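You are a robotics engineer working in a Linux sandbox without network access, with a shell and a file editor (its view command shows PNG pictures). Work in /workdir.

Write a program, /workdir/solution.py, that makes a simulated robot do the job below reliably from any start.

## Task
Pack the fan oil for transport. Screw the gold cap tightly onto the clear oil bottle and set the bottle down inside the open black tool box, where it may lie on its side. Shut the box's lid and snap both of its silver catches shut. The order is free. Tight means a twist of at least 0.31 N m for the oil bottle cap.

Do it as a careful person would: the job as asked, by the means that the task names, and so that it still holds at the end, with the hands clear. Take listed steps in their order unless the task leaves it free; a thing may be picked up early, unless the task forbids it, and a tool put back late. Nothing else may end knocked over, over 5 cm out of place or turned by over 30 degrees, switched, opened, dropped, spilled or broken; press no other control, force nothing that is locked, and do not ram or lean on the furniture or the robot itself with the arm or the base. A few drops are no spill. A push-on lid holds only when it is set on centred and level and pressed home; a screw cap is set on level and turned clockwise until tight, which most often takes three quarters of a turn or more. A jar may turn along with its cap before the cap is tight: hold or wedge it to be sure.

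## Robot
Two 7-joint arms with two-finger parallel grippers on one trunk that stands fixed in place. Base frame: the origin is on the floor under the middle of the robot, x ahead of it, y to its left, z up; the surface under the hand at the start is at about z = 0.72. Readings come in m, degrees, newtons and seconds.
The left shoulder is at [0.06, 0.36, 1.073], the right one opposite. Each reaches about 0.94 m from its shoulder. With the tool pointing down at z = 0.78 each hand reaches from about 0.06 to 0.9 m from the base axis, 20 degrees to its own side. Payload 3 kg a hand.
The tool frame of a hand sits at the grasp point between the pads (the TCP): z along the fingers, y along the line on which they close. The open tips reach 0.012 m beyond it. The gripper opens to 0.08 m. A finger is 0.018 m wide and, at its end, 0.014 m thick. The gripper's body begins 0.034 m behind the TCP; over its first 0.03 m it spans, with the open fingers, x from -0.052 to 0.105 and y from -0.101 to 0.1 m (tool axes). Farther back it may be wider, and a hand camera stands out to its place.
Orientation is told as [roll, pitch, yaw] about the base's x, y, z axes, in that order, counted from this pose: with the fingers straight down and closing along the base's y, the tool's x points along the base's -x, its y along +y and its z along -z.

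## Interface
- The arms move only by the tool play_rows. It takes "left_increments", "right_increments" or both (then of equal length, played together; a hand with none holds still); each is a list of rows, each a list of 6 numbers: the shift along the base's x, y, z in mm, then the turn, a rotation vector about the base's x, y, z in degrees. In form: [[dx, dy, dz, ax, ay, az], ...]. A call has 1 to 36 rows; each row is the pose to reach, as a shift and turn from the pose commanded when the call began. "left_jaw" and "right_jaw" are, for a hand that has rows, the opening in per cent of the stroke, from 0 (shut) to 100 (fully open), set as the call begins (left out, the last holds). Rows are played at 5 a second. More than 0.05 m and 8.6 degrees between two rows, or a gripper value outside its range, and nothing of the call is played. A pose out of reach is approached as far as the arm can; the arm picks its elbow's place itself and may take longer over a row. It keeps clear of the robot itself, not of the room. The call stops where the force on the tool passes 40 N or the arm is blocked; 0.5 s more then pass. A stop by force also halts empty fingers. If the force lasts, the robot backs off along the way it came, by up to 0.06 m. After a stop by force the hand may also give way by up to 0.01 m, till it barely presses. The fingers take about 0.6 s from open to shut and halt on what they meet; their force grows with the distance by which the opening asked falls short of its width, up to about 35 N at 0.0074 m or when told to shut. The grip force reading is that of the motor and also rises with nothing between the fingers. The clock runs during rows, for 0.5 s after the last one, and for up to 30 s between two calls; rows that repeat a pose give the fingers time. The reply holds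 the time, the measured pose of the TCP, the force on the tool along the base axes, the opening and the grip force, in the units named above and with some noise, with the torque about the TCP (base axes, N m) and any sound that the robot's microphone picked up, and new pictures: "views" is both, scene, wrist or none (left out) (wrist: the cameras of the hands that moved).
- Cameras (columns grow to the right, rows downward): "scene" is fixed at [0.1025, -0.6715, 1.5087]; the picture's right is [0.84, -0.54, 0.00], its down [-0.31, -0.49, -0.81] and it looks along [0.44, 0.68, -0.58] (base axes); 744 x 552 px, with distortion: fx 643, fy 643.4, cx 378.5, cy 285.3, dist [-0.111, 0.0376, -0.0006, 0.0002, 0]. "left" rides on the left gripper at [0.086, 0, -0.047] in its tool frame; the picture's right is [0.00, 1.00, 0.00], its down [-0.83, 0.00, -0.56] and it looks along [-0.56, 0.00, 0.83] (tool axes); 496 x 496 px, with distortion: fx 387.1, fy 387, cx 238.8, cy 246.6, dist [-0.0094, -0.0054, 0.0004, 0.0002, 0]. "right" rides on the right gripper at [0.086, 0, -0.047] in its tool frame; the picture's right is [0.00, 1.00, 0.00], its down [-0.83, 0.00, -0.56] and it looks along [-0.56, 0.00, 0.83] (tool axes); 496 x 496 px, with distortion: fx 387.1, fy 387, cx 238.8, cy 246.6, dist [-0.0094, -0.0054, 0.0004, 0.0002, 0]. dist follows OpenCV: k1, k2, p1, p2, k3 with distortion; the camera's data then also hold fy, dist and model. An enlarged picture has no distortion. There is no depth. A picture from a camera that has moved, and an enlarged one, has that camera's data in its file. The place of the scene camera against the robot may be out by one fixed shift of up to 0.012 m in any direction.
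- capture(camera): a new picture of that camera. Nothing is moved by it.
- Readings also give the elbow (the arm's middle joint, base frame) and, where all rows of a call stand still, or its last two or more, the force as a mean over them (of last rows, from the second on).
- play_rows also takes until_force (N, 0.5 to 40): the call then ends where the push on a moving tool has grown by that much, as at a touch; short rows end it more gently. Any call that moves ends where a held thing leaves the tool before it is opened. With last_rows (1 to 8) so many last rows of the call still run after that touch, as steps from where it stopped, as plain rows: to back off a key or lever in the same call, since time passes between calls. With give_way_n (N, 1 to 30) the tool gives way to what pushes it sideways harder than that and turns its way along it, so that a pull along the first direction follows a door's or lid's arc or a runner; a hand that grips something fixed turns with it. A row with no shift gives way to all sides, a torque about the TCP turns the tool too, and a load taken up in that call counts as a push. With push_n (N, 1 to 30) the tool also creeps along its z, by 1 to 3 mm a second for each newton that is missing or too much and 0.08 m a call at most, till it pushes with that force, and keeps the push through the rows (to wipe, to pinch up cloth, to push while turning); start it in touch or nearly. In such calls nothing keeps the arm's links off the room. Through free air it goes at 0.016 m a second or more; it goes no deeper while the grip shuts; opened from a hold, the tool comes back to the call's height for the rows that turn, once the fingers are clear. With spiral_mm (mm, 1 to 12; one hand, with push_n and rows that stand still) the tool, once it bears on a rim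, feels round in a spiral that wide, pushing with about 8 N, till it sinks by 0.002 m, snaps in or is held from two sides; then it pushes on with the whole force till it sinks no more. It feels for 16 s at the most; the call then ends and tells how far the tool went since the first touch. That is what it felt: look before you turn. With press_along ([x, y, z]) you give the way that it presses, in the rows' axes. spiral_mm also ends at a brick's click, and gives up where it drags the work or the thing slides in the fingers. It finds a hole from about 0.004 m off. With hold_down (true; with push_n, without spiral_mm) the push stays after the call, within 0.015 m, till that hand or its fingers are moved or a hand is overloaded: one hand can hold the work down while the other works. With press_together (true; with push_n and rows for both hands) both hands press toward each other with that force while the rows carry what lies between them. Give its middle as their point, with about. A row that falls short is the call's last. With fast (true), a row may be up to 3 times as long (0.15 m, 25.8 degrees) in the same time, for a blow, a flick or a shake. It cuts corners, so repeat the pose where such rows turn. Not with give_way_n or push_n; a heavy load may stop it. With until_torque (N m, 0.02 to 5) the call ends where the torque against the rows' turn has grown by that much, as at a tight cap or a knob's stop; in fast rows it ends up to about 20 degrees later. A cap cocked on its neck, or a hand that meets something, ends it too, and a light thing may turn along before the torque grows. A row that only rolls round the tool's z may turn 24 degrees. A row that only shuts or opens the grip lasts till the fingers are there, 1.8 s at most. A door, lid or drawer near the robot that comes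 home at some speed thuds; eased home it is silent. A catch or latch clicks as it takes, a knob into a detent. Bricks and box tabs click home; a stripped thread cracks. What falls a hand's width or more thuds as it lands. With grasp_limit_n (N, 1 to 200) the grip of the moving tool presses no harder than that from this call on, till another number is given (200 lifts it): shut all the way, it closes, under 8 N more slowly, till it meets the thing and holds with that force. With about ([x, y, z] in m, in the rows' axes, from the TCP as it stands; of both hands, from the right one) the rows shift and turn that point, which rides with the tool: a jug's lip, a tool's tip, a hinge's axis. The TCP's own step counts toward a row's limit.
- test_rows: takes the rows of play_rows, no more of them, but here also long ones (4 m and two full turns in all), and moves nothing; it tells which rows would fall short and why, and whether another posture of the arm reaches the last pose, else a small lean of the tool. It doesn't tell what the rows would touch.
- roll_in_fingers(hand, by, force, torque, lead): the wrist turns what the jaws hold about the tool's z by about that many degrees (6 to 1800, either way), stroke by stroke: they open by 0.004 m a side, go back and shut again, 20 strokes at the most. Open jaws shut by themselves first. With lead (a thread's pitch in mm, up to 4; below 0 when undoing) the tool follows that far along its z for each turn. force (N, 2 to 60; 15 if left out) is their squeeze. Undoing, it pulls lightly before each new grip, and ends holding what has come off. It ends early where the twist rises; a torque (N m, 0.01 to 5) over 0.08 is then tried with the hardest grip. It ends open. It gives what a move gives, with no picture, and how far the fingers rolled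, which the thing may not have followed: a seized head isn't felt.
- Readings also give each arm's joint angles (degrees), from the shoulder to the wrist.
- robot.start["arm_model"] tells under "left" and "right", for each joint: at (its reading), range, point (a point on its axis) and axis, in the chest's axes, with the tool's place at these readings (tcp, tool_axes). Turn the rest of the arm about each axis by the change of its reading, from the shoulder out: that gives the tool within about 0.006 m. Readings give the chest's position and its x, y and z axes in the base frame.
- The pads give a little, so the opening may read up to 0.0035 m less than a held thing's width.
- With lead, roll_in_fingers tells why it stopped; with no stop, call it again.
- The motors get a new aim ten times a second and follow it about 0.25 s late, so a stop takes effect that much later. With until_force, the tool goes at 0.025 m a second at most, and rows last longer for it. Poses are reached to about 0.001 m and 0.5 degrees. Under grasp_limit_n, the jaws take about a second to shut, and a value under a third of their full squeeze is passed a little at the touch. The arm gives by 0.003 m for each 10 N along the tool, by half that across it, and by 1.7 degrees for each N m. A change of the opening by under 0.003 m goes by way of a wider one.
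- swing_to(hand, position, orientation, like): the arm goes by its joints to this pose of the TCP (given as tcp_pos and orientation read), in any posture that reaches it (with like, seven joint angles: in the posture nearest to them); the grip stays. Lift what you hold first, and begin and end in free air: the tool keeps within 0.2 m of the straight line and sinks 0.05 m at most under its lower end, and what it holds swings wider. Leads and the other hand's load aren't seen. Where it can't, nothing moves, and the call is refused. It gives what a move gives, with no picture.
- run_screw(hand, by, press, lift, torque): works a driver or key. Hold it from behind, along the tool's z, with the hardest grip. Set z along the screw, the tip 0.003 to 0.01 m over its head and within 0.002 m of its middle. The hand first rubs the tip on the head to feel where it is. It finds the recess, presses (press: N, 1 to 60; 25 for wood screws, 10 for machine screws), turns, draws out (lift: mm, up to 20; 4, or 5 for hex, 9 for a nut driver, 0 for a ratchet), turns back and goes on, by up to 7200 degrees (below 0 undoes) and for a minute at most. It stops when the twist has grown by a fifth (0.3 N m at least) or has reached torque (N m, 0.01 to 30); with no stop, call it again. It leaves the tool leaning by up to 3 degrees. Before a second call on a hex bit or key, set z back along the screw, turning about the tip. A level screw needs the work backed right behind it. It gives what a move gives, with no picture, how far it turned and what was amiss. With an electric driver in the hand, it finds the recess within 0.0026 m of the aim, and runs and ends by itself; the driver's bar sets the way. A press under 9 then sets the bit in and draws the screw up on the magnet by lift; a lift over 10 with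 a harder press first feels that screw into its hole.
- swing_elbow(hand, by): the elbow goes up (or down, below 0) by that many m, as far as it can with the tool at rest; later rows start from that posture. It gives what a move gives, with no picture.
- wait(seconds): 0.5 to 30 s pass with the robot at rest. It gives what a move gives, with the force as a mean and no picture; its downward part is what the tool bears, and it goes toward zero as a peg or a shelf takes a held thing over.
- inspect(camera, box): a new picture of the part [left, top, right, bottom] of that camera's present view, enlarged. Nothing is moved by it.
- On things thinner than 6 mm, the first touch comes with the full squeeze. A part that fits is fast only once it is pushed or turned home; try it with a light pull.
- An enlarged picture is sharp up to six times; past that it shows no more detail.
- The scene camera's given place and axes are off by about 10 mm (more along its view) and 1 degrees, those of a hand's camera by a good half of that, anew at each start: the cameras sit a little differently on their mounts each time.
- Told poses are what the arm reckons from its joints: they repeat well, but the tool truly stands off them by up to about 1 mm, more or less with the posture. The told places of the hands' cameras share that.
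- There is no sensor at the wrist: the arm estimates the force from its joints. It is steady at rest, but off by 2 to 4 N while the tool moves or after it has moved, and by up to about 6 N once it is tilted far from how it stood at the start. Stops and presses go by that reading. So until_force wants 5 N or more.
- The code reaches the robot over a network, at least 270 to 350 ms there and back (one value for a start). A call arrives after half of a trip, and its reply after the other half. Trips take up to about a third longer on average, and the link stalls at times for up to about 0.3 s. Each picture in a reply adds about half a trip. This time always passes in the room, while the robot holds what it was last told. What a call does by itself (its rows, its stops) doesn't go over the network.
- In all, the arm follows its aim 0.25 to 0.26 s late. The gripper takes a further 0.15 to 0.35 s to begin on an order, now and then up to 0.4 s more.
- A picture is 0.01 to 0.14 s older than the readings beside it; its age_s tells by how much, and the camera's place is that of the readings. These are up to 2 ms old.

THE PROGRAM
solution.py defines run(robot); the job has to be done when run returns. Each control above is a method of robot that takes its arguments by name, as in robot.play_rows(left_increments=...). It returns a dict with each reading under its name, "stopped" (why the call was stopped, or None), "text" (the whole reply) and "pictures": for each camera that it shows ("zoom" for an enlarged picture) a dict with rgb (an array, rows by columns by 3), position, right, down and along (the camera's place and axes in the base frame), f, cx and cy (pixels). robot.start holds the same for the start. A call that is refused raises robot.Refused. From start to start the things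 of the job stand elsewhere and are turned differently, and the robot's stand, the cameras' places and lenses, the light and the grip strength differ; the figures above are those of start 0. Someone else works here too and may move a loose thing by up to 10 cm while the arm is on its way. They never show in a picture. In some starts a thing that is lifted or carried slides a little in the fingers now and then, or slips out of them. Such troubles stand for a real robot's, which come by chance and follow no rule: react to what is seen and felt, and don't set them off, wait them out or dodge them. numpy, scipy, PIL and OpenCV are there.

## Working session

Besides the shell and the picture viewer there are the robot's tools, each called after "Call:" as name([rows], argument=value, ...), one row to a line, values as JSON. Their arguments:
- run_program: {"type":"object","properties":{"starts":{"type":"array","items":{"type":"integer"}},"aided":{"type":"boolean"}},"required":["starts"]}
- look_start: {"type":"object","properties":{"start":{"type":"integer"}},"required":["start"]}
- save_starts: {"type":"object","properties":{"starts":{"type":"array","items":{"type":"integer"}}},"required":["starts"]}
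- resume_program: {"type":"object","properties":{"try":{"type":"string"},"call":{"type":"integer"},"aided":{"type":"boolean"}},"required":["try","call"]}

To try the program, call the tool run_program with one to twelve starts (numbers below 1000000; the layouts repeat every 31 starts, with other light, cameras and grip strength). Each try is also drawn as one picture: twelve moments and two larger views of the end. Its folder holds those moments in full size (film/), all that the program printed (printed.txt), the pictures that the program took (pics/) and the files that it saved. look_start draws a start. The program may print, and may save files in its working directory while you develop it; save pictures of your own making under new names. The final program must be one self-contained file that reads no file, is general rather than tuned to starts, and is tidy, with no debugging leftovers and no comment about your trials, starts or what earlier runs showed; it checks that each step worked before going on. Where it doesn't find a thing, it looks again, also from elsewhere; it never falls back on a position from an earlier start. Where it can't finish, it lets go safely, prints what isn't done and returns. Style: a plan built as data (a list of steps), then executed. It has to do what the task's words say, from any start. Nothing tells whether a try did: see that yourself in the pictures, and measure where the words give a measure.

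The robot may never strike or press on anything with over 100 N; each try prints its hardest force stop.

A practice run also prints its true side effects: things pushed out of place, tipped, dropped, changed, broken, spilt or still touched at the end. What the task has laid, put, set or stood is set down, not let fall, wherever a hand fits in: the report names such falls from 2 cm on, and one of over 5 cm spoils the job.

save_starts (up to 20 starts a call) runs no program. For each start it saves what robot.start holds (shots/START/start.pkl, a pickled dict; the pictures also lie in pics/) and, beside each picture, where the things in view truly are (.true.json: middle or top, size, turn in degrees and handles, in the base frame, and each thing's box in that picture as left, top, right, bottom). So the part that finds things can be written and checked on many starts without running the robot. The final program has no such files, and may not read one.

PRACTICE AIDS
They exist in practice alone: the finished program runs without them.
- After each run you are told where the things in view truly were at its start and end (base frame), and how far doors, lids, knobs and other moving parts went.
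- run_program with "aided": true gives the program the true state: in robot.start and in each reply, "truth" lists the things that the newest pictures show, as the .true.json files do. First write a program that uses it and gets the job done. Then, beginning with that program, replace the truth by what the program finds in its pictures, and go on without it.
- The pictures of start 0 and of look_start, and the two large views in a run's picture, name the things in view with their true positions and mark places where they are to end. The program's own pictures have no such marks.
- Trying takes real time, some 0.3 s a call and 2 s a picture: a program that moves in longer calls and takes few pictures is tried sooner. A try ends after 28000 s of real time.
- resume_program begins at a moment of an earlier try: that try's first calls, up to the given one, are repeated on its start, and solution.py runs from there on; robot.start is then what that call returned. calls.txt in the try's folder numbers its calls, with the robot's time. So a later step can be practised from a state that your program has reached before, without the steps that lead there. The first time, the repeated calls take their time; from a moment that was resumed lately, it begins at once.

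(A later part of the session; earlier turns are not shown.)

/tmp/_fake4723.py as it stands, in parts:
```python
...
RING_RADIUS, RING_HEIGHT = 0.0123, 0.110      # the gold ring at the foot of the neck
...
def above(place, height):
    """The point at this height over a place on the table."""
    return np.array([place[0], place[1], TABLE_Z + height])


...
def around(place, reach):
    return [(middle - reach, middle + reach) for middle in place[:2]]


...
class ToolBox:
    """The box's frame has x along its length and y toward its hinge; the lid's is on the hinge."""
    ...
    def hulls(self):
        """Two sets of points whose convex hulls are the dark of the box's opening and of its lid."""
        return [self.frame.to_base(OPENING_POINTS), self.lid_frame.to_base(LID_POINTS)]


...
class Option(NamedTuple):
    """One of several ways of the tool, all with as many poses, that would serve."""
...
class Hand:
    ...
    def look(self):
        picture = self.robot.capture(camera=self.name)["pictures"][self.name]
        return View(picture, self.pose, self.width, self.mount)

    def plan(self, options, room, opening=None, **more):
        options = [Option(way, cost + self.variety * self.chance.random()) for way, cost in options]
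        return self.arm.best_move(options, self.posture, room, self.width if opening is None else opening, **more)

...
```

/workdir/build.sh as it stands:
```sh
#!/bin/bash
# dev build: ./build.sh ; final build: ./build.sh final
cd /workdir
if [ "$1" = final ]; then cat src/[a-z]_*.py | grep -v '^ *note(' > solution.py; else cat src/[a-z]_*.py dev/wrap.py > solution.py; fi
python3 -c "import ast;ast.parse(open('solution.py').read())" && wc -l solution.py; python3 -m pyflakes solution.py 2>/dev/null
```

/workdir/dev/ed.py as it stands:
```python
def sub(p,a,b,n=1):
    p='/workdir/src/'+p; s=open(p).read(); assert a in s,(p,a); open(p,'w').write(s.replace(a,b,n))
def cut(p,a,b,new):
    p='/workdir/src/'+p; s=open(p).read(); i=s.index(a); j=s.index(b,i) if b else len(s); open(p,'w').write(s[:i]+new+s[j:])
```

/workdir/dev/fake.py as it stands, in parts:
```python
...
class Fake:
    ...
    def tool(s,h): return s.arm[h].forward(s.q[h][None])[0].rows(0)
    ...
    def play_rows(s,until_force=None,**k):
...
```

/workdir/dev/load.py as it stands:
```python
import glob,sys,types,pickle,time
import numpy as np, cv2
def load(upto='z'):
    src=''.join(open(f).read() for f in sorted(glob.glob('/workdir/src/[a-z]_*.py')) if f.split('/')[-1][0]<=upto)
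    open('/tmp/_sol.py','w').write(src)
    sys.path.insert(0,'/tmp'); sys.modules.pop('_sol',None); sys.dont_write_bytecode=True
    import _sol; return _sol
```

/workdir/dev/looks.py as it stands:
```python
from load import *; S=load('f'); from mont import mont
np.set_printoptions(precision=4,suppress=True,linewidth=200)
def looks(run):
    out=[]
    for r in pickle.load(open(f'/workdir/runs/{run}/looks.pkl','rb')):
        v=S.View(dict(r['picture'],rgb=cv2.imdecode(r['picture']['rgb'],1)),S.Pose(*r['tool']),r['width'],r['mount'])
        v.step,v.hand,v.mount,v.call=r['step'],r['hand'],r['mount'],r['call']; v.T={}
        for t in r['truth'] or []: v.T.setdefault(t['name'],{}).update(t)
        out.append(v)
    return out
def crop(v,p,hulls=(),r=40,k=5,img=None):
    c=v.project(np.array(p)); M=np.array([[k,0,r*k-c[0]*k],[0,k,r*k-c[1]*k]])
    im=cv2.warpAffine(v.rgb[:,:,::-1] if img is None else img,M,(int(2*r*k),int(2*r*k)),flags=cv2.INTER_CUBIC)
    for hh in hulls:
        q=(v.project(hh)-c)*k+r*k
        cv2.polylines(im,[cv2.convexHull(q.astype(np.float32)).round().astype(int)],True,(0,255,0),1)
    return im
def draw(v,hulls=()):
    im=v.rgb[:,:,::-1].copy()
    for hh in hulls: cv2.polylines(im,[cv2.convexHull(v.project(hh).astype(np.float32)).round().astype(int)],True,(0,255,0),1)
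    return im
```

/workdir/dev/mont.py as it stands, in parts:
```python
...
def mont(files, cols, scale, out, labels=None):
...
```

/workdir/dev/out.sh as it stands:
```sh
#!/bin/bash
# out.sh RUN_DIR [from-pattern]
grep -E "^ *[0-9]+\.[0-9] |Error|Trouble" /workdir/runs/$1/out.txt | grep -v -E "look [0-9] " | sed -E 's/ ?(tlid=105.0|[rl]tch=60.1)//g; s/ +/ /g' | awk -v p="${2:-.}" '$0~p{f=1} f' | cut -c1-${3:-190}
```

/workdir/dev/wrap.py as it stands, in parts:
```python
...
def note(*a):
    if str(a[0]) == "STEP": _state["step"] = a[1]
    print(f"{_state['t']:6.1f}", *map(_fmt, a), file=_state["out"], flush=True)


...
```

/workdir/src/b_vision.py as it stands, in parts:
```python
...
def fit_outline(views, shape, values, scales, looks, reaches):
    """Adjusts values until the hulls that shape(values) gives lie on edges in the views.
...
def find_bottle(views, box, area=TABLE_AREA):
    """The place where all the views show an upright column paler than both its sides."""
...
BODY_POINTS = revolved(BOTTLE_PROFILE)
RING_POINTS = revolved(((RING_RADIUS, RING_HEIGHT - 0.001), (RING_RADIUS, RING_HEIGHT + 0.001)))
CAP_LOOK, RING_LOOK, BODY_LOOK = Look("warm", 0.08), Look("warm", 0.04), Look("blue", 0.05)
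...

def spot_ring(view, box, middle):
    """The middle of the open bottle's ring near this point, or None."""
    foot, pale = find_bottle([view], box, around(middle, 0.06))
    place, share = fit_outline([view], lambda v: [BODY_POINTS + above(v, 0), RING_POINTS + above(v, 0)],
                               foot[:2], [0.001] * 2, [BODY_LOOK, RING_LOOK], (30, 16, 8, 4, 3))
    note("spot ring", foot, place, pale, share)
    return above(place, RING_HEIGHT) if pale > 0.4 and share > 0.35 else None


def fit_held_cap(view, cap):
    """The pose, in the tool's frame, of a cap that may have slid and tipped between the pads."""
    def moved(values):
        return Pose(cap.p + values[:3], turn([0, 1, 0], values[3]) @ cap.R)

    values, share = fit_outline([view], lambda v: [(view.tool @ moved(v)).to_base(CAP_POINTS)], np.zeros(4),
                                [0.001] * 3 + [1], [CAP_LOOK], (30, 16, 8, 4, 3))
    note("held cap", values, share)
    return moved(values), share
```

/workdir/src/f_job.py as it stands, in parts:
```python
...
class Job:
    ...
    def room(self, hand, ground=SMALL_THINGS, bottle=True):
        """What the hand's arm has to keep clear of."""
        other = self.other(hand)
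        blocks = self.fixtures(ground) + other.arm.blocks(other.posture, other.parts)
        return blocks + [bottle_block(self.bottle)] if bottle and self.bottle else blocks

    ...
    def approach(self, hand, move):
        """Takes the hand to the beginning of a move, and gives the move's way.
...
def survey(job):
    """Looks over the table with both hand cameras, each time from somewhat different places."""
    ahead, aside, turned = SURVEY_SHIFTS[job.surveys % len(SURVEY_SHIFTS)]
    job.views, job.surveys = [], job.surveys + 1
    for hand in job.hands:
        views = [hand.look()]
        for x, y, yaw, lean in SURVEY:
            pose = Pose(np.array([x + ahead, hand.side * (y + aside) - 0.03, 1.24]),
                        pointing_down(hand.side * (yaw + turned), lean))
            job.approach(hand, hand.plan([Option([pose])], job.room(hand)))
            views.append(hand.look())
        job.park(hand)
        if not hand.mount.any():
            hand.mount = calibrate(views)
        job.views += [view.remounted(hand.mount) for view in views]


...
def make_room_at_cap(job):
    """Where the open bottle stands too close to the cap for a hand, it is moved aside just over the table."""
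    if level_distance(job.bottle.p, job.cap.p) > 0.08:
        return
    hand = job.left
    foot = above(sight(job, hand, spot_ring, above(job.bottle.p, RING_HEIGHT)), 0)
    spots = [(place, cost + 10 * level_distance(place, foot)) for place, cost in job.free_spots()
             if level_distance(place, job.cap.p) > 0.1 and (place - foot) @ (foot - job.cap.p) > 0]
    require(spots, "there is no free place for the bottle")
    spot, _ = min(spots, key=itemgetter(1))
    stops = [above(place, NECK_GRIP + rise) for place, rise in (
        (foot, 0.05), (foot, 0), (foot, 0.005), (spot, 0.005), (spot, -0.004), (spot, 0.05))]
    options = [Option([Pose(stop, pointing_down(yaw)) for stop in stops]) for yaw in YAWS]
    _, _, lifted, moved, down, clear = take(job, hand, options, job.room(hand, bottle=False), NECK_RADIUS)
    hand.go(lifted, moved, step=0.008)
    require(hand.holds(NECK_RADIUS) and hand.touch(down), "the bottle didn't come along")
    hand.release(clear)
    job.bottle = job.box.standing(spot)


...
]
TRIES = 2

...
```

```bash
cd /workdir/dev && python3 - <<'E'
from ed import *
cut('b_vision.py','def spot_ring','def fit_held_cap','''def spot_ring(view, box, middle):
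    """The middle of the open bottle's ring at this point or near it, or None."""
    guesses = middle, find_bottle([view], box, around(middle, 0.06))[0]
    place, share = max((fit_outline([view], lambda v: [BODY_POINTS + above(v, 0), RING_POINTS + above(v, 0)],
                                    guess[:2], [0.001] * 2, [BODY_LOOK, RING_LOOK], (30, 16, 8, 4, 3))
                        for guess in guesses), key=itemgetter(1))
    note("spot ring", place, share)
    return above(place, RING_HEIGHT) if share > 0.35 else None


''')
sub('f_job.py',"(spot, -0.004)","(spot, -0.012)")
sub('f_job.py',"""            job.approach(hand, hand.plan([Option([pose])], job.room(hand)))
            views.append(hand.look())
        job.park""","""            move = hand.plan([Option([pose])], job.room(hand))
            if move:
                job.approach(hand, move)
                views.append(hand.look())
        job.park""")
sub('f_job.py',"TRIES = 2","TRIES = 3")
E
cat > t_ring.py <<'E'
from looks import *
import glob,os
S.note=lambda *a:None
for d in sorted(glob.glob('/workdir/runs/0[12]*_start*')):
    if not os.path.exists(d+'/looks.pkl') or os.path.basename(d)<sys.argv[1]: continue
    a=looks(os.path.basename(d)); out=[]
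    b=[v.T['tool box'] for v in a if 'centre' in v.T.get('tool box',{})]
    if not b: continue
    b=b[0]; box=S.ToolBox(*b['centre'][:2],b['yaw'])
    for v in a:
        if v.step.startswith(('set the cap','make room')) and abs(v.tool.p[2]-0.9)<0.0015:
            t=np.array(v.T['oil bottle']['centre'])
            r=[]
            for g in (v.tool.p, v.tool.p+[0.03,0.02,0],v.tool.p+[-0.03,0.05,0]):
                p,sh=S.fit_outline([v], lambda x: [S.BODY_POINTS + S.above(x, 0), S.RING_POINTS + S.above(x, 0)], g[:2], [0.001] * 2, [S.BODY_LOOK, S.RING_LOOK], (30, 16, 8, 4, 3))
                r.append('%.2f/%.0f'%(sh,1000*np.linalg.norm(p-t[:2])))
            out.append(' '.join(r))
    print(os.path.basename(d),' | '.join(out))
E
python3 t_ring.py 016; cd ..; ./build.sh
```

```text
016_start0 0.69/2 0.14/41 0.15/41 | 0.74/3 0.16/36 0.10/58 | 0.72/3 0.16/39 0.07/48
016_start1 0.68/2 0.05/44 0.21/68 | 0.67/1 0.16/38 0.08/60 | 0.66/2 0.08/32 0.09/62
016_start3 0.58/4 0.07/48 0.00/60 | 0.59/2 0.07/46 0.04/59
016_start4 0.84/2 0.12/22 0.23/48 | 0.81/2 0.14/35 0.12/51
016_start6 0.75/1 0.17/38 0.06/49 | 0.70/2 0.07/40 0.15/67
016_start7 0.70/3 0.09/29 0.09/71 | 0.76/2 0.13/30 0.06/61
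017_start1 0.71/3 0.05/42 0.19/64 | 0.69/2 0.14/39 0.09/61
017_start10 0.63/2 0.09/23 0.24/62 | 0.63/3 0.22/37 0.08/62
017_start14 0.78/1 0.12/38 0.07/57 | 0.85/1 0.18/41 0.04/67
017_start19 0.64/1 0.30/32 0.12/48 | 0.61/2 0.08/23 0.06/53 | 0.68/1 0.11/34 0.06/57 | 0.61/3 0.11/24 0.00/56
017_start27 0.84/2 0.11/20 0.04/62 | 0.82/1 0.19/38 0.07/51
017_start6 0.67/1 0.19/38 0.06/52 | 0.60/2 0.08/40 0.13/73
018_start1002 0.72/2 0.07/29 0.17/44 | 0.69/1 0.20/38 0.10/55 | 0.70/2 0.07/29 0.21/58
018_start1003 0.66/1 0.15/21 0.20/52 | 0.57/1 0.12/42 0.09/47
018_start1012 0.76/2 0.15/38 0.10/60 | 0.70/1 0.14/47 0.08/64
018_start1013 0.53/2 0.16/37 0.10/57 | 0.53/0 0.13/48 0.13/39 | 0.56/0 0.29/21 0.10/37
018_start1014 0.82/3 0.14/23 0.10/67 | 0.74/3 0.13/44 0.17/61
018_start1020 0.85/2 0.09/35 0.11/63 | 0.88/2 0.07/35 0.12/49
018_start1021 0.64/2 0.11/28 0.11/59 | 0.73/1 0.10/51 0.11/54
018_start1022 0.78/1 0.16/48 0.05/64 | 0.80/2 0.10/28 0.00/51 | 0.75/1 0.08/40 0.00/58 | 0.75/0 0.22/28 0.05/62
1693 solution.py
```

```bash
cd /workdir/dev && python3 - <<'E'
from ed import *
sub('b_vision.py',"if share > 0.35 else None","if share > 0.4 else None")
E
cd ..; ./build.sh; cat dev/dig.py
```

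```text
1693 solution.py
import sys,re,glob,pickle,numpy as np
np.set_printoptions(precision=3,suppress=True)
arr=lambda s:np.array(s.split(),float)
for pre in sys.argv[1:]:
  for d in sorted(glob.glob(f'/workdir/runs/{pre}*'),key=lambda d:int(re.findall(r'\d+',d)[-1])):
    txt=open(d+'/out.txt').read(); out=[d.split('/')[-1].replace('start','')]
    seats=[arr(m) for m in re.findall(r'seat \[(.*?)\]',txt)]
    if seats: out.append(f'dabs {len(seats)} {np.round(seats[-1]*1000,1).tolist()}')
    out.append('sink '+str([round(arr(m)[2]*1000,1).item() for m in re.findall(r'stroke \S+ \[(.*?)\]',txt)][1::2]))
    out.append('tw '+str([len(arr(m)) for m in re.findall(r'twists \[(.*?)\]',txt)]))
    out.append('box '+str(min([max(map(float,m.split(','))) for m in re.findall(r'box Box\S+ \[(.*?)\]',txt)] or [0]))[:4])
    out.append('down '+str([round(arr(m)[2]*1000).__int__() for m in re.findall(r' down \[(.*?)\]',txt)]))
    out.append('gold '+str([m[:4] for m in re.findall(r'stowed .*\] (\S+)',txt)]))
    out.append('catch '+''.join('c' if 'click' in m else '-' for m in re.findall(r'\d catch (.*)',txt)))
    last={}
    for i,r in enumerate(pickle.load(open(d+'/looks.pkl','rb'))):
        T={t['name']:t for t in r['truth'] or []}; p,R=r['tool']
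        c=T.get('oil bottle cap')
        held=0.02<r['width']<0.027
        if c and held:
            off=(np.array(c['centre'])-p)@R-[0,0,0.0055]
            if np.abs(off).max()>0.0028 or c['tilt']>2: out.append(f'SLID@{i} {np.round(off*1000).tolist()} t{c["tilt"]}')
    out+=['\n    '+re.sub(' +',' ',l)[:130] for l in txt.splitlines() if re.search(r'TROUBLE|Error|carry \d+ None|! reach|left the tool|passes|blocked',l)]
    print(*out)
```

Call:
run_program(starts=[1242,1245,1248,1249,1252,1253,1255,1256,1257,1262,1269,1270], aided=true)

```text
start 1242: the program ran to its end; ended at 360 s after 175 calls; force stops 0; side effects: none; picture: runs/019_start1242/film.png
truly, at the start (base frame, m): oil bottle middle [0.585, 0.072, 0.786], turned 58.0 degrees; tool box top [0.483, -0.215, 0.724], turned 97.0 degrees; tool box lid middle [0.31, -0.237, 0.938], turned to 105.0 degrees (shut 0.0, open 105.0); right tool box catch middle [0.596, -0.088, 0.828], turned to 60.1 degrees (shut 0.0, open 100.0); left tool box catch middle [0.624, -0.31, 0.828], turned to 60.1 degrees (shut 0.0, open 100.0)
truly, at the end (base frame, m): oil bottle middle [0.547, -0.24, 0.79], turned 43.0 degrees; tool box lid middle [0.485, -0.215, 0.887], turned to -0.0 degrees (shut 0.0, open 105.0); right tool box catch middle [0.582, -0.09, 0.843], turned to 0.1 degrees (shut 0.0, open 100.0); left tool box catch middle [0.61, -0.312, 0.843], turned to 0.0 degrees (shut 0.0, open 100.0)
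truly, parts that move: tool box lid turns from 0 (shut) to 105 (open) degrees: 105 at the start, -0 to 105 on the way, -0 at the end; right tool box catch turns from 0 (shut) to 100 (open) degrees: 60.1 at the start, 0.1 to 60.4 on the way, 0.1 at the end; left tool box catch turns from 0 (shut) to 100 (open) degrees: 60.1 at the start, 0 to 60.3 on the way, 0 at the end; left table drawer slides from 0 (shut) to 300 (open) mm: 0 at the start, 0 to 0 on the way, 0 at the end; rim ring clip turns from 0 (shut) to 80 (open) degrees: 80 at the start, 80 to 80 on the way, 80 at the end
The cap took a twist of 0.60 N m.

start 1245: the program ran to its end; ended at 422 s after 209 calls; force stops 0; side effects: none; picture: runs/019_start1245/film.png
truly, at the start (base frame, m): oil bottle middle [0.511, 0.268, 0.786], turned 66.0 degrees; tool box top [0.642, -0.246, 0.724], turned -94.0 degrees; tool box lid middle [0.816, -0.257, 0.938], turned to 105.0 degrees (shut 0.0, open 105.0); right tool box catch middle [0.507, -0.349, 0.828], turned to 60.1 degrees (shut 0.0, open 100.0); left tool box catch middle [0.521, -0.126, 0.828], turned to 60.1 degrees (shut 0.0, open 100.0)
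truly, at the end (base frame, m): oil bottle middle [0.693, -0.247, 0.79], turned -43.0 degrees; tool box lid middle [0.64, -0.245, 0.887], turned to -0.0 degrees (shut 0.0, open 105.0); right tool box catch middle [0.521, -0.35, 0.843], turned to 0.0 degrees (shut 0.0, open 100.0); left tool box catch middle [0.536, -0.126, 0.843], turned to 0.1 degrees (shut 0.0, open 100.0)
truly, parts that move: tool box lid turns from 0 (shut) to 105 (open) degrees: 105 at the start, -0 to 105 on the way, -0 at the end; right tool box catch turns from 0 (shut) to 100 (open) degrees: 60.1 at the start, 0 to 60.3 on the way, 0 at the end; left tool box catch turns from 0 (shut) to 100 (open) degrees: 60.1 at the start, 0.1 to 60.3 on the way, 0.1 at the end; left table drawer slides from 0 (shut) to 300 (open) mm: 0 at the start, 0 to 0 on the way, 0 at the end; rim ring clip turns from 0 (shut) to 80 (open) degrees: 80 at the start, 80 to 80 on the way, 80 at the end; right table drawer slides from 0 (shut) to 300 (open) mm: 0 at the start, 0 to 0 on the way, 0 at the end
The cap took a twist of 0.41 N m.

start 1248: the program ran to its end; ended at 442 s after 237 calls; force stops 0; side effects: none; picture: runs/019_start1248/film.png
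truly, at the start (base frame, m): oil bottle middle [0.603, 0.344, 0.786], turned -114.0 degrees; tool box top [0.647, -0.231, 0.724], turned -77.0 degrees; tool box lid middle [0.817, -0.191, 0.938], turned to 105.0 degrees (shut 0.0, open 105.0); right tool box catch middle [0.548, -0.37, 0.828], turned to 60.1 degrees (shut 0.0, open 100.0); left tool box catch middle [0.496, -0.152, 0.828], turned to 60.1 degrees (shut 0.0, open 100.0)
truly, at the end (base frame, m): tool box lid middle [0.645, -0.231, 0.887], turned to -0.0 degrees (shut 0.0, open 105.0); right tool box catch middle [0.562, -0.366, 0.843], turned to 0.1 degrees (shut 0.0, open 100.0); left tool box catch middle [0.51, -0.148, 0.843], turned to 0.1 degrees (shut 0.0, open 100.0)
truly, parts that move: tool box lid turns from 0 (shut) to 105 (open) degrees: 105 at the start, -0 to 105 on the way, -0 at the end; right tool box catch turns from 0 (shut) to 100 (open) degrees: 60.1 at the start, 0.1 to 60.3 on the way, 0.1 at the end; left tool box catch turns from 0 (shut) to 100 (open) degrees: 60.1 at the start, 0.1 to 60.3 on the way, 0.1 at the end; left table drawer slides from 0 (shut) to 300 (open) mm: 0 at the start, 0 to 0 on the way, 0 at the end; rim ring clip turns from 0 (shut) to 80 (open) degrees: 80 at the start, 80 to 80 on the way, 80 at the end; right table drawer slides from 0 (shut) to 300 (open) mm: 0 at the start, 0 to 0 on the way, 0 at the end
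The cap took a twist of 0.46 N m.

start 1249: the program ran to its end; ended at 410 s after 202 calls; force stops 0; side effects: none; picture: runs/019_start1249/film.png
truly, at the start (base frame, m): oil bottle middle [0.626, 0.224, 0.786], turned -38.0 degrees; tool box top [0.653, -0.195, 0.724], turned -66.0 degrees; tool box lid middle [0.813, -0.125, 0.938], turned to 105.0 degrees (shut 0.0, open 105.0); right tool box catch middle [0.581, -0.349, 0.828], turned to 60.1 degrees (shut 0.0, open 100.0); left tool box catch middle [0.491, -0.144, 0.828], turned to 60.1 degrees (shut 0.0, open 100.0)
truly, at the end (base frame, m): tool box lid middle [0.651, -0.195, 0.887], turned to -0.0 degrees (shut 0.0, open 105.0); right tool box catch middle [0.593, -0.343, 0.843], turned to 0.0 degrees (shut 0.0, open 100.0); left tool box catch middle [0.503, -0.138, 0.843], turned to 0.0 degrees (shut 0.0, open 100.0)
truly, parts that move: tool box lid turns from 0 (shut) to 105 (open) degrees: 105 at the start, -0 to 105 on the way, -0 at the end; right tool box catch turns from 0 (shut) to 100 (open) degrees: 60.1 at the start, 0 to 60.4 on the way, 0 at the end; left tool box catch turns from 0 (shut) to 100 (open) degrees: 60.1 at the start, 0 to 60.4 on the way, 0 at the end; left table drawer slides from 0 (shut) to 300 (open) mm: 0 at the start, 0 to 0 on the way, 0 at the end; rim ring clip turns from 0 (shut) to 80 (open) degrees: 80 at the start, 80 to 80 on the way, 80 at the end; right table drawer slides from 0 (shut) to 300 (open) mm: 0 at the start, 0 to 0 on the way, 0 at the end
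The cap took a twist of 0.53 N m.

start 1252: the program ran to its end; ended at 417 s after 204 calls; force stops 0; side effects: none; picture: runs/019_start1252/film.png
truly, at the start (base frame, m): oil bottle middle [0.455, 0.194, 0.786], turned 174.0 degrees; tool box top [0.566, -0.095, 0.724], turned 175.0 degrees; tool box lid middle [0.55, -0.269, 0.938], turned to 105.0 degrees (shut 0.0, open 105.0); right tool box catch middle [0.467, 0.043, 0.828], turned to 60.1 degrees (shut 0.0, open 100.0); left tool box catch middle [0.69, 0.022, 0.828], turned to 60.1 degrees (shut 0.0, open 100.0); tape measure middle [0.481, -0.143, 0.757], turned -5.0 degrees; tool box middle [0.566, -0.094, 0.781], turned 175.0 degrees
truly, at the end (base frame, m): tool box lid middle [0.566, -0.093, 0.887], turned to -0.0 degrees (shut 0.0, open 105.0); right tool box catch middle [0.464, 0.029, 0.843], turned to 0.0 degrees (shut 0.0, open 100.0); left tool box catch middle [0.687, 0.008, 0.843], turned to 0.0 degrees (shut 0.0, open 100.0)
truly, parts that move: tool box lid turns from 0 (shut) to 105 (open) degrees: 105 at the start, -0 to 105 on the way, -0 at the end; right tool box catch turns from 0 (shut) to 100 (open) degrees: 60.1 at the start, 0 to 60.4 on the way, 0 at the end; left tool box catch turns from 0 (shut) to 100 (open) degrees: 60.1 at the start, 0 to 60.3 on the way, 0 at the end; left table drawer slides from 0 (shut) to 300 (open) mm: 0 at the start, 0 to 0 on the way, 0 at the end; rim ring clip turns from 0 (shut) to 80 (open) degrees: 80 at the start, 80 to 80 on the way, 80 at the end
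The cap took a twist of 0.47 N m.
Couldn't stand the bottle in the box: the bottle isn't seen in the box

start 1253: the program ran to its end; ended at 384 s after 188 calls; force stops 0; side effects: none; picture: runs/019_start1253/film.png
truly, at the start (base frame, m): oil bottle middle [0.498, 0.189, 0.786], turned 47.0 degrees; tool box top [0.574, -0.28, 0.724], turned 74.0 degrees; tool box lid middle [0.406, -0.233, 0.938], turned to 105.0 degrees (shut 0.0, open 105.0); right tool box catch middle [0.728, -0.207, 0.828], turned to 60.1 degrees (shut 0.0, open 100.0); left tool box catch middle [0.667, -0.422, 0.828], turned to 60.1 degrees (shut 0.0, open 100.0)
truly, at the end (base frame, m): tool box lid middle [0.576, -0.28, 0.887], turned to -0.0 degrees (shut 0.0, open 105.0); right tool box catch middle [0.714, -0.202, 0.843], turned to 0.0 degrees (shut 0.0, open 100.0); left tool box catch middle [0.654, -0.418, 0.843], turned to 0.0 degrees (shut 0.0, open 100.0)
truly, parts that move: tool box lid turns from 0 (shut) to 105 (open) degrees: 105 at the start, -0 to 105 on the way, -0 at the end; right tool box catch turns from 0 (shut) to 100 (open) degrees: 60.1 at the start, 0 to 60.4 on the way, 0 at the end; left tool box catch turns from 0 (shut) to 100 (open) degrees: 60.1 at the start, 0 to 60.3 on the way, 0 at the end; left table drawer slides from 0 (shut) to 300 (open) mm: 0 at the start, 0 to 0 on the way, 0 at the end; rim ring clip turns from 0 (shut) to 80 (open) degrees: 80 at the start, 80 to 80 on the way, 80 at the end
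The cap took a twist of 0.41 N m.

start 1255: the program ran to its end; ended at 348 s after 162 calls; force stops 0; side effects: none; picture: runs/019_start1255/film.png
truly, at the start (base frame, m): oil bottle middle [0.549, 0.156, 0.786], turned 118.0 degrees; tool box top [0.553, -0.176, 0.724], turned 132.0 degrees; tool box lid middle [0.424, -0.293, 0.938], turned to 105.0 degrees (shut 0.0, open 105.0); right tool box catch middle [0.573, -0.007, 0.828], turned to 60.1 degrees (shut 0.0, open 100.0); left tool box catch middle [0.723, -0.173, 0.828], turned to 60.1 degrees (shut 0.0, open 100.0)
truly, at the end (base frame, m): oil bottle middle [0.624, -0.164, 0.79], turned -1.0 degrees; tool box lid middle [0.554, -0.174, 0.887], turned to -0.0 degrees (shut 0.0, open 105.0); right tool box catch middle [0.561, -0.016, 0.843], turned to 0.0 degrees (shut 0.0, open 100.0); left tool box catch middle [0.712, -0.182, 0.843], turned to 0.0 degrees (shut 0.0, open 100.0)
truly, parts that move: tool box lid turns from 0 (shut) to 105 (open) degrees: 105 at the start, -0 to 105 on the way, -0 at the end; right tool box catch turns from 0 (shut) to 100 (open) degrees: 60.1 at the start, 0 to 60.4 on the way, 0 at the end; left tool box catch turns from 0 (shut) to 100 (open) degrees: 60.1 at the start, 0 to 60.3 on the way, 0 at the end; left table drawer slides from 0 (shut) to 300 (open) mm: 0 at the start, 0 to 0 on the way, 0 at the end; rim ring clip turns from 0 (shut) to 80 (open) degrees: 80 at the start, 80 to 80 on the way, 80 at the end; right table drawer slides from 0 (shut) to 300 (open) mm: 0 at the start, 0 to 0 on the way, 0 at the end
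The cap took a twist of 0.57 N m.

start 1256: the program ran to its end; ended at 386 s after 189 calls; force stops 0; side effects: none; picture: runs/019_start1256/film.png
truly, at the start (base frame, m): oil bottle middle [0.487, 0.408, 0.786], turned 66.0 degrees; tool box top [0.521, -0.186, 0.724], turned 74.0 degrees; tool box lid middle [0.353, -0.139, 0.938], turned to 105.0 degrees (shut 0.0, open 105.0); right tool box catch middle [0.675, -0.113, 0.828], turned to 60.1 degrees (shut 0.0, open 100.0); left tool box catch middle [0.614, -0.328, 0.828], turned to 60.1 degrees (shut 0.0, open 100.0)
truly, at the end (base frame, m): tool box lid middle [0.523, -0.186, 0.887], turned to -0.0 degrees (shut 0.0, open 105.0); right tool box catch middle [0.661, -0.108, 0.843], turned to 0.1 degrees (shut 0.0, open 100.0); left tool box catch middle [0.601, -0.324, 0.843], turned to 0.0 degrees (shut 0.0, open 100.0)
truly, parts that move: tool box lid turns from 0 (shut) to 105 (open) degrees: 105 at the start, -0 to 105 on the way, -0 at the end; right tool box catch turns from 0 (shut) to 100 (open) degrees: 60.1 at the start, 0.1 to 60.3 on the way, 0.1 at the end; left tool box catch turns from 0 (shut) to 100 (open) degrees: 60.1 at the start, 0 to 60.3 on the way, 0 at the end; left table drawer slides from 0 (shut) to 300 (open) mm: 0 at the start, 0 to 0 on the way, 0 at the end; rim ring clip turns from 0 (shut) to 80 (open) degrees: 80 at the start, 80 to 80 on the way, 80 at the end
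The cap took a twist of 0.45 N m.

start 1257: the program ran to its end; ended at 384 s after 180 calls; force stops 0; side effects: none; picture: runs/019_start1257/film.png
truly, at the start (base frame, m): oil bottle middle [0.55, 0.129, 0.786], turned -53.0 degrees; tool box top [0.662, -0.329, 0.724], turned -68.0 degrees; tool box lid middle [0.823, -0.263, 0.938], turned to 105.0 degrees (shut 0.0, open 105.0); right tool box catch middle [0.586, -0.481, 0.828], turned to 60.1 degrees (shut 0.0, open 100.0); left tool box catch middle [0.501, -0.274, 0.828], turned to 60.1 degrees (shut 0.0, open 100.0)
truly, at the end (base frame, m): oil bottle middle [0.598, -0.322, 0.79], turned 173.0 degrees; tool box lid middle [0.66, -0.329, 0.887], turned to -0.0 degrees (shut 0.0, open 105.0); right tool box catch middle [0.598, -0.475, 0.843], turned to 0.1 degrees (shut 0.0, open 100.0); left tool box catch middle [0.514, -0.268, 0.843], turned to 0.1 degrees (shut 0.0, open 100.0)
truly, parts that move: tool box lid turns from 0 (shut) to 105 (open) degrees: 105 at the start, -0 to 105 on the way, -0 at the end; right tool box catch turns from 0 (shut) to 100 (open) degrees: 60.1 at the start, 0.1 to 60.4 on the way, 0.1 at the end; left tool box catch turns from 0 (shut) to 100 (open) degrees: 60.1 at the start, 0.1 to 60.3 on the way, 0.1 at the end; left table drawer slides from 0 (shut) to 300 (open) mm: 0 at the start, 0 to 0 on the way, 0 at the end; rim ring clip turns from 0 (shut) to 80 (open) degrees: 80 at the start, 80 to 80 on the way, 80 at the end; right table drawer slides from 0 (shut) to 300 (open) mm: 0 at the start, 0 to 0 on the way, 0 at the end
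The cap took a twist of 0.49 N m.

start 1262: the program ran to its end; ended at 357 s after 175 calls; force stops 0; side effects: none; picture: runs/019_start1262/film.png
truly, at the start (base frame, m): oil bottle middle [0.608, 0.041, 0.786], turned -41.0 degrees; tool box top [0.729, -0.237, 0.724], turned -105.0 degrees; tool box lid middle [0.897, -0.284, 0.938], turned to 105.0 degrees (shut 0.0, open 105.0); right tool box catch middle [0.576, -0.311, 0.828], turned to 60.1 degrees (shut 0.0, open 100.0); left tool box catch middle [0.635, -0.095, 0.828], turned to 60.1 degrees (shut 0.0, open 100.0)
truly, at the end (base frame, m): oil bottle middle [0.775, -0.249, 0.79], turned 129.0 degrees; tool box lid middle [0.727, -0.237, 0.887], turned to -0.0 degrees (shut 0.0, open 105.0); right tool box catch middle [0.589, -0.315, 0.843], turned to 0.1 degrees (shut 0.0, open 100.0); left tool box catch middle [0.648, -0.099, 0.843], turned to 0.1 degrees (shut 0.0, open 100.0)
truly, parts that move: tool box lid turns from 0 (shut) to 105 (open) degrees: 105 at the start, -0 to 105 on the way, -0 at the end; right tool box catch turns from 0 (shut) to 100 (open) degrees: 60.1 at the start, 0.1 to 60.4 on the way, 0.1 at the end; left tool box catch turns from 0 (shut) to 100 (open) degrees: 60.1 at the start, 0.1 to 60.3 on the way, 0.1 at the end; left table drawer slides from 0 (shut) to 300 (open) mm: 0 at the start, 0 to 0 on the way, 0 at the end; rim ring clip turns from 0 (shut) to 80 (open) degrees: 80 at the start, 80 to 80 on the way, 80 at the end; right table drawer slides from 0 (shut) to 300 (open) mm: 0 at the start, 0 to 0 on the way, 0 at the end
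The cap took a twist of 0.48 N m.

start 1269: the program ran to its end; ended at 371 s after 182 calls; force stops 0; side effects: none; picture: runs/019_start1269/film.png
truly, at the start (base frame, m): oil bottle middle [0.545, 0.034, 0.786], turned -116.0 degrees; tool box top [0.605, -0.313, 0.724], turned -107.0 degrees; tool box lid middle [0.772, -0.363, 0.938], turned to 105.0 degrees (shut 0.0, open 105.0); right tool box catch middle [0.45, -0.383, 0.828], turned to 60.1 degrees (shut 0.0, open 100.0); left tool box catch middle [0.514, -0.169, 0.828], turned to 60.1 degrees (shut 0.0, open 100.0)
truly, at the end (base frame, m): oil bottle middle [0.658, -0.314, 0.79], turned 62.0 degrees; tool box lid middle [0.603, -0.312, 0.887], turned to -0.0 degrees (shut 0.0, open 105.0); right tool box catch middle [0.464, -0.388, 0.843], turned to 0.1 degrees (shut 0.0, open 100.0); left tool box catch middle [0.528, -0.173, 0.843], turned to 0.1 degrees (shut 0.0, open 100.0)
truly, parts that move: tool box lid turns from 0 (shut) to 105 (open) degrees: 105 at the start, -0 to 105 on the way, -0 at the end; right tool box catch turns from 0 (shut) to 100 (open) degrees: 60.1 at the start, 0.1 to 60.4 on the way, 0.1 at the end; left tool box catch turns from 0 (shut) to 100 (open) degrees: 60.1 at the start, 0.1 to 60.3 on the way, 0.1 at the end; left table drawer slides from 0 (shut) to 300 (open) mm: 0 at the start, 0 to 0 on the way, 0 at the end; rim ring clip turns from 0 (shut) to 80 (open) degrees: 80 at the start, 80 to 80 on the way, 80 at the end; right table drawer slides from 0 (shut) to 300 (open) mm: 0 at the start, 0 to 0 on the way, 0 at the end
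The cap took a twist of 0.47 N m.

start 1270: the program ran to its end; ended at 383 s after 190 calls; force stops 0; side effects: none; picture: runs/019_start1270/film.png
truly, at the start (base frame, m): oil bottle middle [0.626, 0.211, 0.786], turned -171.0 degrees; tool box top [0.655, -0.278, 0.724], turned -103.0 degrees; tool box lid middle [0.825, -0.317, 0.938], turned to 105.0 degrees (shut 0.0, open 105.0); right tool box catch middle [0.505, -0.359, 0.828], turned to 60.1 degrees (shut 0.0, open 100.0); left tool box catch middle [0.555, -0.14, 0.828], turned to 60.1 degrees (shut 0.0, open 100.0)
truly, at the end (base frame, m): oil bottle middle [0.702, -0.285, 0.79], turned -4.0 degrees; tool box lid middle [0.653, -0.278, 0.887], turned to -0.0 degrees (shut 0.0, open 105.0); right tool box catch middle [0.519, -0.362, 0.843], turned to 0.1 degrees (shut 0.0, open 100.0); left tool box catch middle [0.568, -0.144, 0.843], turned to 0.1 degrees (shut 0.0, open 100.0)
truly, parts that move: tool box lid turns from 0 (shut) to 105 (open) degrees: 105 at the start, -0 to 105 on the way, -0 at the end; right tool box catch turns from 0 (shut) to 100 (open) degrees: 60.1 at the start, 0.1 to 60.4 on the way, 0.1 at the end; left tool box catch turns from 0 (shut) to 100 (open) degrees: 60.1 at the start, 0.1 to 60.3 on the way, 0.1 at the end; left table drawer slides from 0 (shut) to 300 (open) mm: 0 at the start, 0 to 0 on the way, 0 at the end; rim ring clip turns from 0 (shut) to 80 (open) degrees: 80 at the start, 80 to 80 on the way, 80 at the end; right table drawer slides from 0 (shut) to 300 (open) mm: 0 at the start, 0 to 0 on the way, 0 at the end
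The cap took a twist of 0.49 N m.
```

```bash
cd /workdir; python3 dev/dig.py 019; dev/out.sh 019_start1252 "stand the bottle" 170 | head -40; grep -h twists runs/019*/out.txt
```

```text
019_1242 dabs 3 [-0.4, -1.6, 0.2] sink [-3.0] tw [5] box 0.66 down [0] gold ['0.99'] catch cc
019_1245 dabs 2 [-0.9, 0.1, -0.0] sink [-3.0] tw [19] box 0.72 down [0] gold ['1'] catch cc
019_1248 dabs 5 [-0.1, -1.7, -0.1] sink [-2.6] tw [6] box 0.73 down [0, 0] gold ['0.84'] catch cc
019_1249 dabs 1 [-0.1, 0.0, -0.1] sink [-2.7] tw [6] box 0.64 down [10] gold ['0.94'] catch cc
019_1252 dabs 2 [0.2, 1.0, 4.8] sink [-2.3] tw [4] box 0.49 down [0] gold ['0.29'] catch cc SLID@13 [-0.0, -0.0, 5.0] t1 SLID@14 [0.0, 0.0, 6.0] t1 SLID@15 [-0.0, -1.0, 5.0] t1 
     241.2 TROUBLE the bottle isn't seen in the box
019_1253 dabs 3 [0.8, 1.6, 0.1] sink [-3.4] tw [19] box 0.55 down [0] gold ['0.99'] catch cc
019_1255 dabs 1 [0.7, -0.5, 0.2] sink [-3.1] tw [5] box 0.47 down [-1] gold ['0.99'] catch cc
019_1256 dabs 1 [0.4, 0.3, 0.1] sink [-3.2] tw [10] box 0.69 down [1, 0] gold ['0.99'] catch cc
019_1257 dabs 3 [-1.0, 0.8, -0.7] sink [-2.9] tw [5] box 0.57 down [-1] gold ['0.94'] catch cc
019_1262 dabs 1 [0.8, -0.6, -0.1] sink [-3.1] tw [6] box 0.55 down [-1] gold ['1'] catch cc
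019_1269 dabs 3 [-0.3, 0.4, -0.6] sink [-2.8] tw [7] box 0.56 down [0] gold ['0.99'] catch cc
019_1270 dabs 1 [0.1, 0.4, -0.1] sink [-2.9] tw [6] box 0.61 down [-1] gold ['0.99'] catch cc
 211.9 STEP stand the bottle in the box
 211.9 carry 9 [0.7745,1.002,[ 15. 1. -17. -0. 6. 0. -4.]]
 218.9 carried [ 14. 1. -16. 0. 6. -0. -4.]
 218.9 look 24 call 116 r [ 0.6064 -0.0421 1.0015] 0.0238 bottle[0.606, -0.041, 0.938]y78.0t1 le cap[0.606, -0.042, 0.996]y34.0t1 
 224.4 ! 118 row 10 (right hand): the force on the tool changed by as much as 
 225.8 ! 119 row 3 (right hand): the force on the tool changed by as much as 
 225.8 down [ 0.0001 0.0004 -0.0002]
 229.8 look 25 call 123 r [ 0.6062 -0.0418 0.9148] 0.0478 bottle[0.606, -0.042, 0.79]y78.0t0 le cap[0.606, -0.042, 0.849]y33.0t0 rtch=60.2 ltch=60.2
 229.8 look 26 call 124 r [ 0.6062 -0.0418 0.9148] 0.0478 bottle[0.606, -0.042, 0.79]y78.0t0 le cap[0.606, -0.042, 0.849]y33.0t0 rtch=60.2 ltch=60.2
 236.8 ! posture off 126 7.74 [32. 2. -3. 92. 15. 86. 88.] [39.4,1.9,-10.8,92.4,15.5,86.1,87.6]
 236.8 look 27 call 127 r [ 0.5336 -0.0399 1.2395] 0.0478 bottle[0.606, -0.042, 0.79]y78.0t0 le cap[0.606, -0.042, 0.849]y33.0t0 rtch=60.2 ltch=60.2
 241.2 ! posture off 128 7.438 [ 28. 1. -1. 90. -8. 101. -34.] [35.4,1.2,-8.6,90.6,-8.1,100.7,-34]
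 241.2 look 28 call 129 r [ 0.5348 -0.154 1.2395] 0.0478 bottle[0.606, -0.042, 0.79]y78.0t0 le cap[0.606, -0.042, 0.849]y33.0t0 rtch=60.2 ltch=60.2
 241.2 box Box(0.5782,-0.1189,174.6,0) [0.6027,0.5554]
 241.2 stowed [-0.0207 -0.0799 0.004 ] [-0.1156 0.3162 0.052 ] 0.2911
 241.2 TROUBLE the bottle isn't seen in the box
 241.2 STEP free the hands
 251.2 STEP find the things
 251.2 look 29 call 134 l [0.4203 0.4202 1.25 ] 0.0801 bottle[0.606, -0.042, 0.79]y78.0t0 rtch=60.2 ltch=60.2
 255.0 look 30 call 136 l [0.5604 0.5001 1.2394] 0.0801 bottle[0.606, -0.042, 0.79]y78.0t0 rtch=60.2 ltch=60.2
 257.6 ! posture off 137 6.155 [ 2. 10. -4. 78. -3. 106. -61.] [-3.7,10.1,2.2,77.5,-4.4,106,-60.5]
 259.6 look 31 call 139 l [0.6197 0.2699 1.2402] 0.0801 bottle[0.606, -0.042, 0.79]y78.0t0 rtch=60.2 ltch=60.2
 264.0 look 32 call 142 l [0.5598 0.0695 1.24 ] 0.0801 bottle[0.606, -0.042, 0.79]y78.0t0 le cap[0.606, -0.042, 0.849]y33.0t0 rtch=60.2 ltch=60.2
 268.5 look 33 call 145 l [0.4303 0.2702 1.2403] 0.0801 bottle[0.606, -0.042, 0.79]y78.0t0 rtch=60.2 ltch=60.2
 270.8 look 34 call 147 r [ 0.4205 -0.4195 1.2501] 0.0478 bottle[0.606, -0.042, 0.79]y78.0t0 rtch=60.2 ltch=60.2
 275.5 look 35 call 149 r [ 0.5596 -0.5593 1.2406] 0.0478 bottle[0.606, -0.042, 0.79]y78.0t0 rtch=60.2 ltch=60.2
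 278.8 ! posture off 150 5.335 [ -4. 10. -4. 78. -5. 105. -67.] [-9,10.2,1.8,78,-5.3,105.1,-66.4]
 281.0 look 36 call 152 r [ 0.6198 -0.33 1.24 ] 0.0478 bottle[0.606, -0.042, 0.79]y78.0t0 rtch=60.2 ltch=60.2
 285.5 look 37 call 155 r [ 0.5594 -0.1311 1.2404] 0.0478 bottle[0.606, -0.042, 0.79]y78.0t0 le cap[0.606, -0.042, 0.849]y33.0t0 rtch=60.2 ltch=60.2
 289.7 look 38 call 157 r [ 0.4305 -0.3295 1.2398] 0.0478 bottle[0.606, -0.042, 0.79]y78.0t0 rtch=60.2 ltch=60.2
 291.6 box Box(0.5674,-0.0930,174.3,105.0) [0.2133,0.4942]
 291.6 found [ 0.6071 -0.0437 0.846 ] 0.9074 [0.985 0.385 0. ] 0.503
 291.6 STEP shut the lid
 291.6 hands [[left,0.7686],[right,0.9349]]
 323.4 look 39 call 164 l [ 0.3167 -0.2354 1.0148] 0.0801 bottle[0.606, -0.042, 0.79]y78.0t0 le cap[0.606, -0.042, 0.849]y33.0t0 rtch=60.2 ltch=60.2
 333.0 look 40 call 167 l [ 0.3766 -0.0074 0.9061] 0.0801 bottle[0.606, -0.042, 0.79]y78.0t0 le cap[0.606, -0.042, 0.849]y34.0t0 tlid=7.0 rtch=60.3 ltch=60.3
 336.1 ! 168 thud
 348.9 ! posture off 174 11.52 [26. 3. 3. 92. 15. 86. 88.] [15.2,2.4,14.3,91.7,14.4,86.1,88.7]
 348.9 look 41 call 175 r [ 0.5339 -0.0358 1.2403] 0.0478 bottle[0.605, -0.042, 0.79]y78.0t0 le cap[0.605, -0.042, 0.849]y34.0t0 tlid=-0.0 rtch=60.3 ltch=60.3
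 353.5 look 42 call 177 r [ 0.4927 -0.223 1.2117] 0.0478 bottle[0.605, -0.042, 0.79]y78.0t0 le cap[0.605, -0.042, 0.849]y34.0t0 tlid=-0.0 rtch=60.3 ltch=60.3
 216.9 twists [0.   0.16 0.38 0.6  0.76]
 264.2 twists [0.   0.14 0.22 0.24 0.22 0.43 0.4  0.27 0.22 0.38 0.52 0.38 0.26 0.15 0.24 0.4  0.38 0.19 0.19]
 279.6 twists [0.   0.18 0.37 0.44 0.46 0.52]
 238.7 twists [0.   0.15 0.34 0.4  0.53 0.54]
 201.0 twists [0.   0.24 0.47 0.5 ]
 237.7 twists [0.   0.06 0.14 0.2  0.16 0.46 0.38 0.13 0.3  0.4  0.38 0.35 0.41 0.48 0.35 0.3  0.28 0.38 0.44]
 206.0 twists [0.   0.36 0.44 0.57 0.72]
 242.3 twists [0.   0.11 0.26 0.29 0.25 0.38 0.44 0.44 0.46 0.45]
 217.0 twists [0.   0.25 0.42 0.49 0.62]
 209.8 twists [0.   0.23 0.36 0.44 0.52 0.48]
 220.4 twists [0.   0.12 0.28 0.52 0.34 0.48 0.47]
 235.6 twists [0.   0.08 0.27 0.34 0.5  0.66]
```

```bash
cd /workdir/dev && grep -h " seat \[" ../runs/01[5-9]*/out.txt | sed -E 's/.*\[(.*)\]/\1/' | awk '{printf "%d\n",$3*1000+0.5}' | sort -n | uniq -c | tr '\n' ';'; cat > t_rel.py <<'E'
import sys,glob,pickle,os,re
for pre in sys.argv[1:]:
  for d in sorted(glob.glob(f'/workdir/runs/{pre}*')):
    out=[]
    for r in pickle.load(open(d+'/looks.pkl','rb')):
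        T={t['name']:t for t in r['truth'] or []}
        if 'oil bottle cap' in T and 'oil bottle' in T and r['step'].startswith(('screw','pick up the b','tighten','stand')):
            x=(r['step'][:3],int((T['oil bottle cap']['yaw']-T['oil bottle']['yaw'])%360))
            if not out or abs(out[-1][1]-x[1])>1: out.append(x)
    print(os.path.basename(d),out,[(a[1]-b[1])%360 for a,b in zip(out,out[1:])],re.findall(r'twist of (\S+)',open(d+'/printed.txt').read()))
E
python3 t_rel.py 017 018 019; cat > v1.py <<'E'
from looks import *
a=looks('019_start1252'); b=looks('019_start1255')
box=S.ToolBox(0.566,-0.094,175); bad=S.ToolBox(0.5782,-0.1189,174.6,0)
ims=[draw(a[27],box.hulls()),draw(a[28],box.hulls()),draw(a[27],bad.hulls()),draw(a[28],bad.hulls())]
mont(ims,4,0.65,'/tmp/m1.png')
E
python3 v1.py
```

```text
     86 0;      1 5;     56 17;     28 18;      1 23;017_start1 [('scr', 16), ('pic', 133), ('tig', 106)] [243, 27] ['0.46']
017_start10 [('scr', 226), ('scr', 135), ('scr', 43), ('pic', 343), ('tig', 323)] [91, 92, 60, 20] ['0.45']
017_start14 [('scr', 238), ('pic', 354), ('tig', 328)] [244, 26] ['0.49']
017_start19 [('scr', 305), ('pic', 62), ('tig', 46)] [243, 16] ['0.58']
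017_start27 [('scr', 29), ('pic', 146), ('tig', 126)] [243, 20] ['0.54']
017_start6 [('scr', 260), ('pic', 24), ('tig', 350)] [236, 34] ['0.65']
018_start1002 [('scr', 226), ('scr', 152), ('scr', 65), ('pic', 344), ('tig', 315)] [74, 87, 81, 29] ['0.51']
018_start1003 [('scr', 188), ('pic', 313), ('tig', 278)] [235, 35] ['0.45']
018_start1012 [('scr', 158), ('pic', 275), ('tig', 256)] [243, 19] ['0.48']
018_start1013 [('scr', 180), ('pic', 297), ('tig', 270)] [243, 27] ['0.45']
018_start1014 [] [] []
018_start1020 [('scr', 161), ('pic', 277), ('tig', 252)] [244, 25] ['0.50']
018_start1021 [('scr', 146), ('pic', 263), ('tig', 242)] [243, 21] ['0.45']
018_start1022 [('scr', 96), ('pic', 213), ('tig', 185)] [243, 28] ['0.54']
019_start1242 [('scr', 2), ('pic', 119), ('tig', 97)] [243, 22] ['0.60']
019_start1245 [('scr', 336), ('pic', 94), ('tig', 67)] [242, 27] ['0.41']
019_start1248 [('scr', 234), ('pic', 351), ('tig', 324)] [243, 27] ['0.46']
019_start1249 [('scr', 188), ('pic', 304), ('tig', 278), ('sta', 180)] [244, 26, 98] ['0.53']
019_start1252 [('scr', 215), ('pic', 332), ('tig', 316)] [243, 16] ['0.47']
019_start1253 [('scr', 359), ('pic', 119), ('tig', 89)] [240, 30] ['0.41']
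019_start1255 [('scr', 302), ('pic', 58), ('tig', 36)] [244, 22] ['0.57']
019_start1256 [('scr', 69), ('pic', 186), ('tig', 166)] [243, 20] ['0.45']
019_start1257 [('scr', 98), ('pic', 215), ('tig', 195)] [243, 20] ['0.49']
019_start1262 [('scr', 56), ('pic', 174), ('tig', 153)] [242, 21] ['0.48']
019_start1269 [('scr', 131), ('pic', 248), ('tig', 231)] [243, 17] ['0.47']
019_start1270 [('scr', 311), ('pic', 68), ('tig', 41)] [243, 27] ['0.49']
```

View /tmp/m1.png

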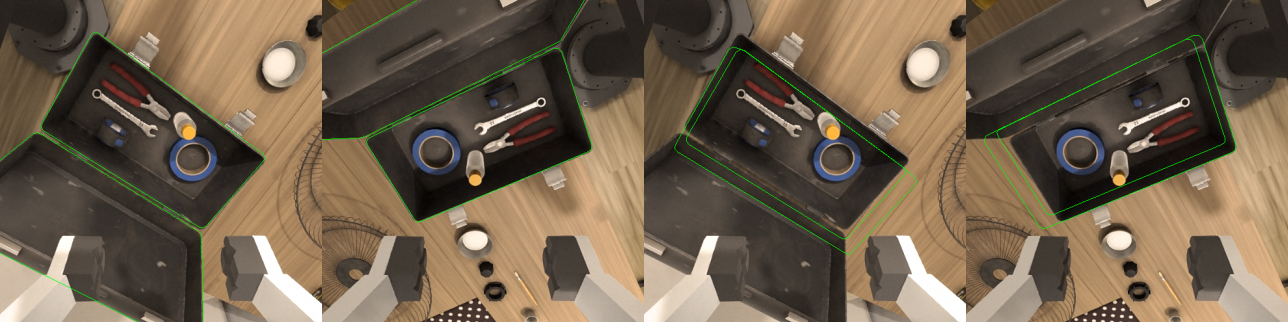

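```bash
cd /workdir && for r in 1242 1252 1245; do grep -A8 "STEP tighten" runs/019_start$r/out.txt | grep -E "look|twists" | cut -c1-60; done; cat > solution.py <<'E'
import numpy as np
def run(robot):
    def rel():
        T={t["name"]:t for t in robot.capture(camera="right").get("truth") or []}
        return T["oil bottle cap"]["yaw"],T["oil bottle"]["yaw"]
    c0,b0=rel(); y0=robot.start["right_orientation"][2]
    r=robot.start
    print("grip",r["left_grasp_force"],r["right_grasp_force"])
    for i in range(22):
        a=0 if i==0 else 3 if i<13 else 6
        r=robot.play_rows(right_increments=[[0,0,0,0,0,-a]]*4)
        c,b=rel()
        print("%3.0f rel %3.0f b %3.0f  R %.2f L %.2f"%((y0-r["right_orientation"][2]+9)%360-9,((c0-b0)-(c-b)+9)%360-9,(b0-b+9)%360-9,r["right_ft_torque"][2],r["left_ft_torque"][2]),np.round(r["left_ft_force"]).astype(int),r.get("heard") or "")
E
```

```text
 201.9   look 21 call 109 l [0.5876 0.1811 0.8898] 0.08 bott
 203.6   look 22 call 111 r [0.5868 0.0711 0.9528] 0.0238 bo
 216.9 twists [0.   0.16 0.38 0.6  0.76]
 221.8   look 23 call 122 l [0.5868 0.1802 0.8905] 0.08 bott
 188.4   look 21 call 100 l [0.4826 0.2987 0.8899] 0.0797 bo
 189.9   look 22 call 102 r [0.4548 0.193  0.9528] 0.0238 bo
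 201.0 twists [0.   0.24 0.47 0.5 ]
 205.8   look 23 call 112 l [0.4824 0.299  0.8907] 0.0801 bo
 225.7   look 23 call 119 l [0.5068 0.31   0.8894] 0.0799 bo
 227.3   look 24 call 121 r [0.507  0.1999 0.9523] 0.0238 bo
 264.2 twists [0.   0.14 0.22 0.24 0.22 0.43 0.4  0.27 0.22 
 269.7   look 25 call 146 l [0.5064 0.31   0.8904] 0.0799 bo
```

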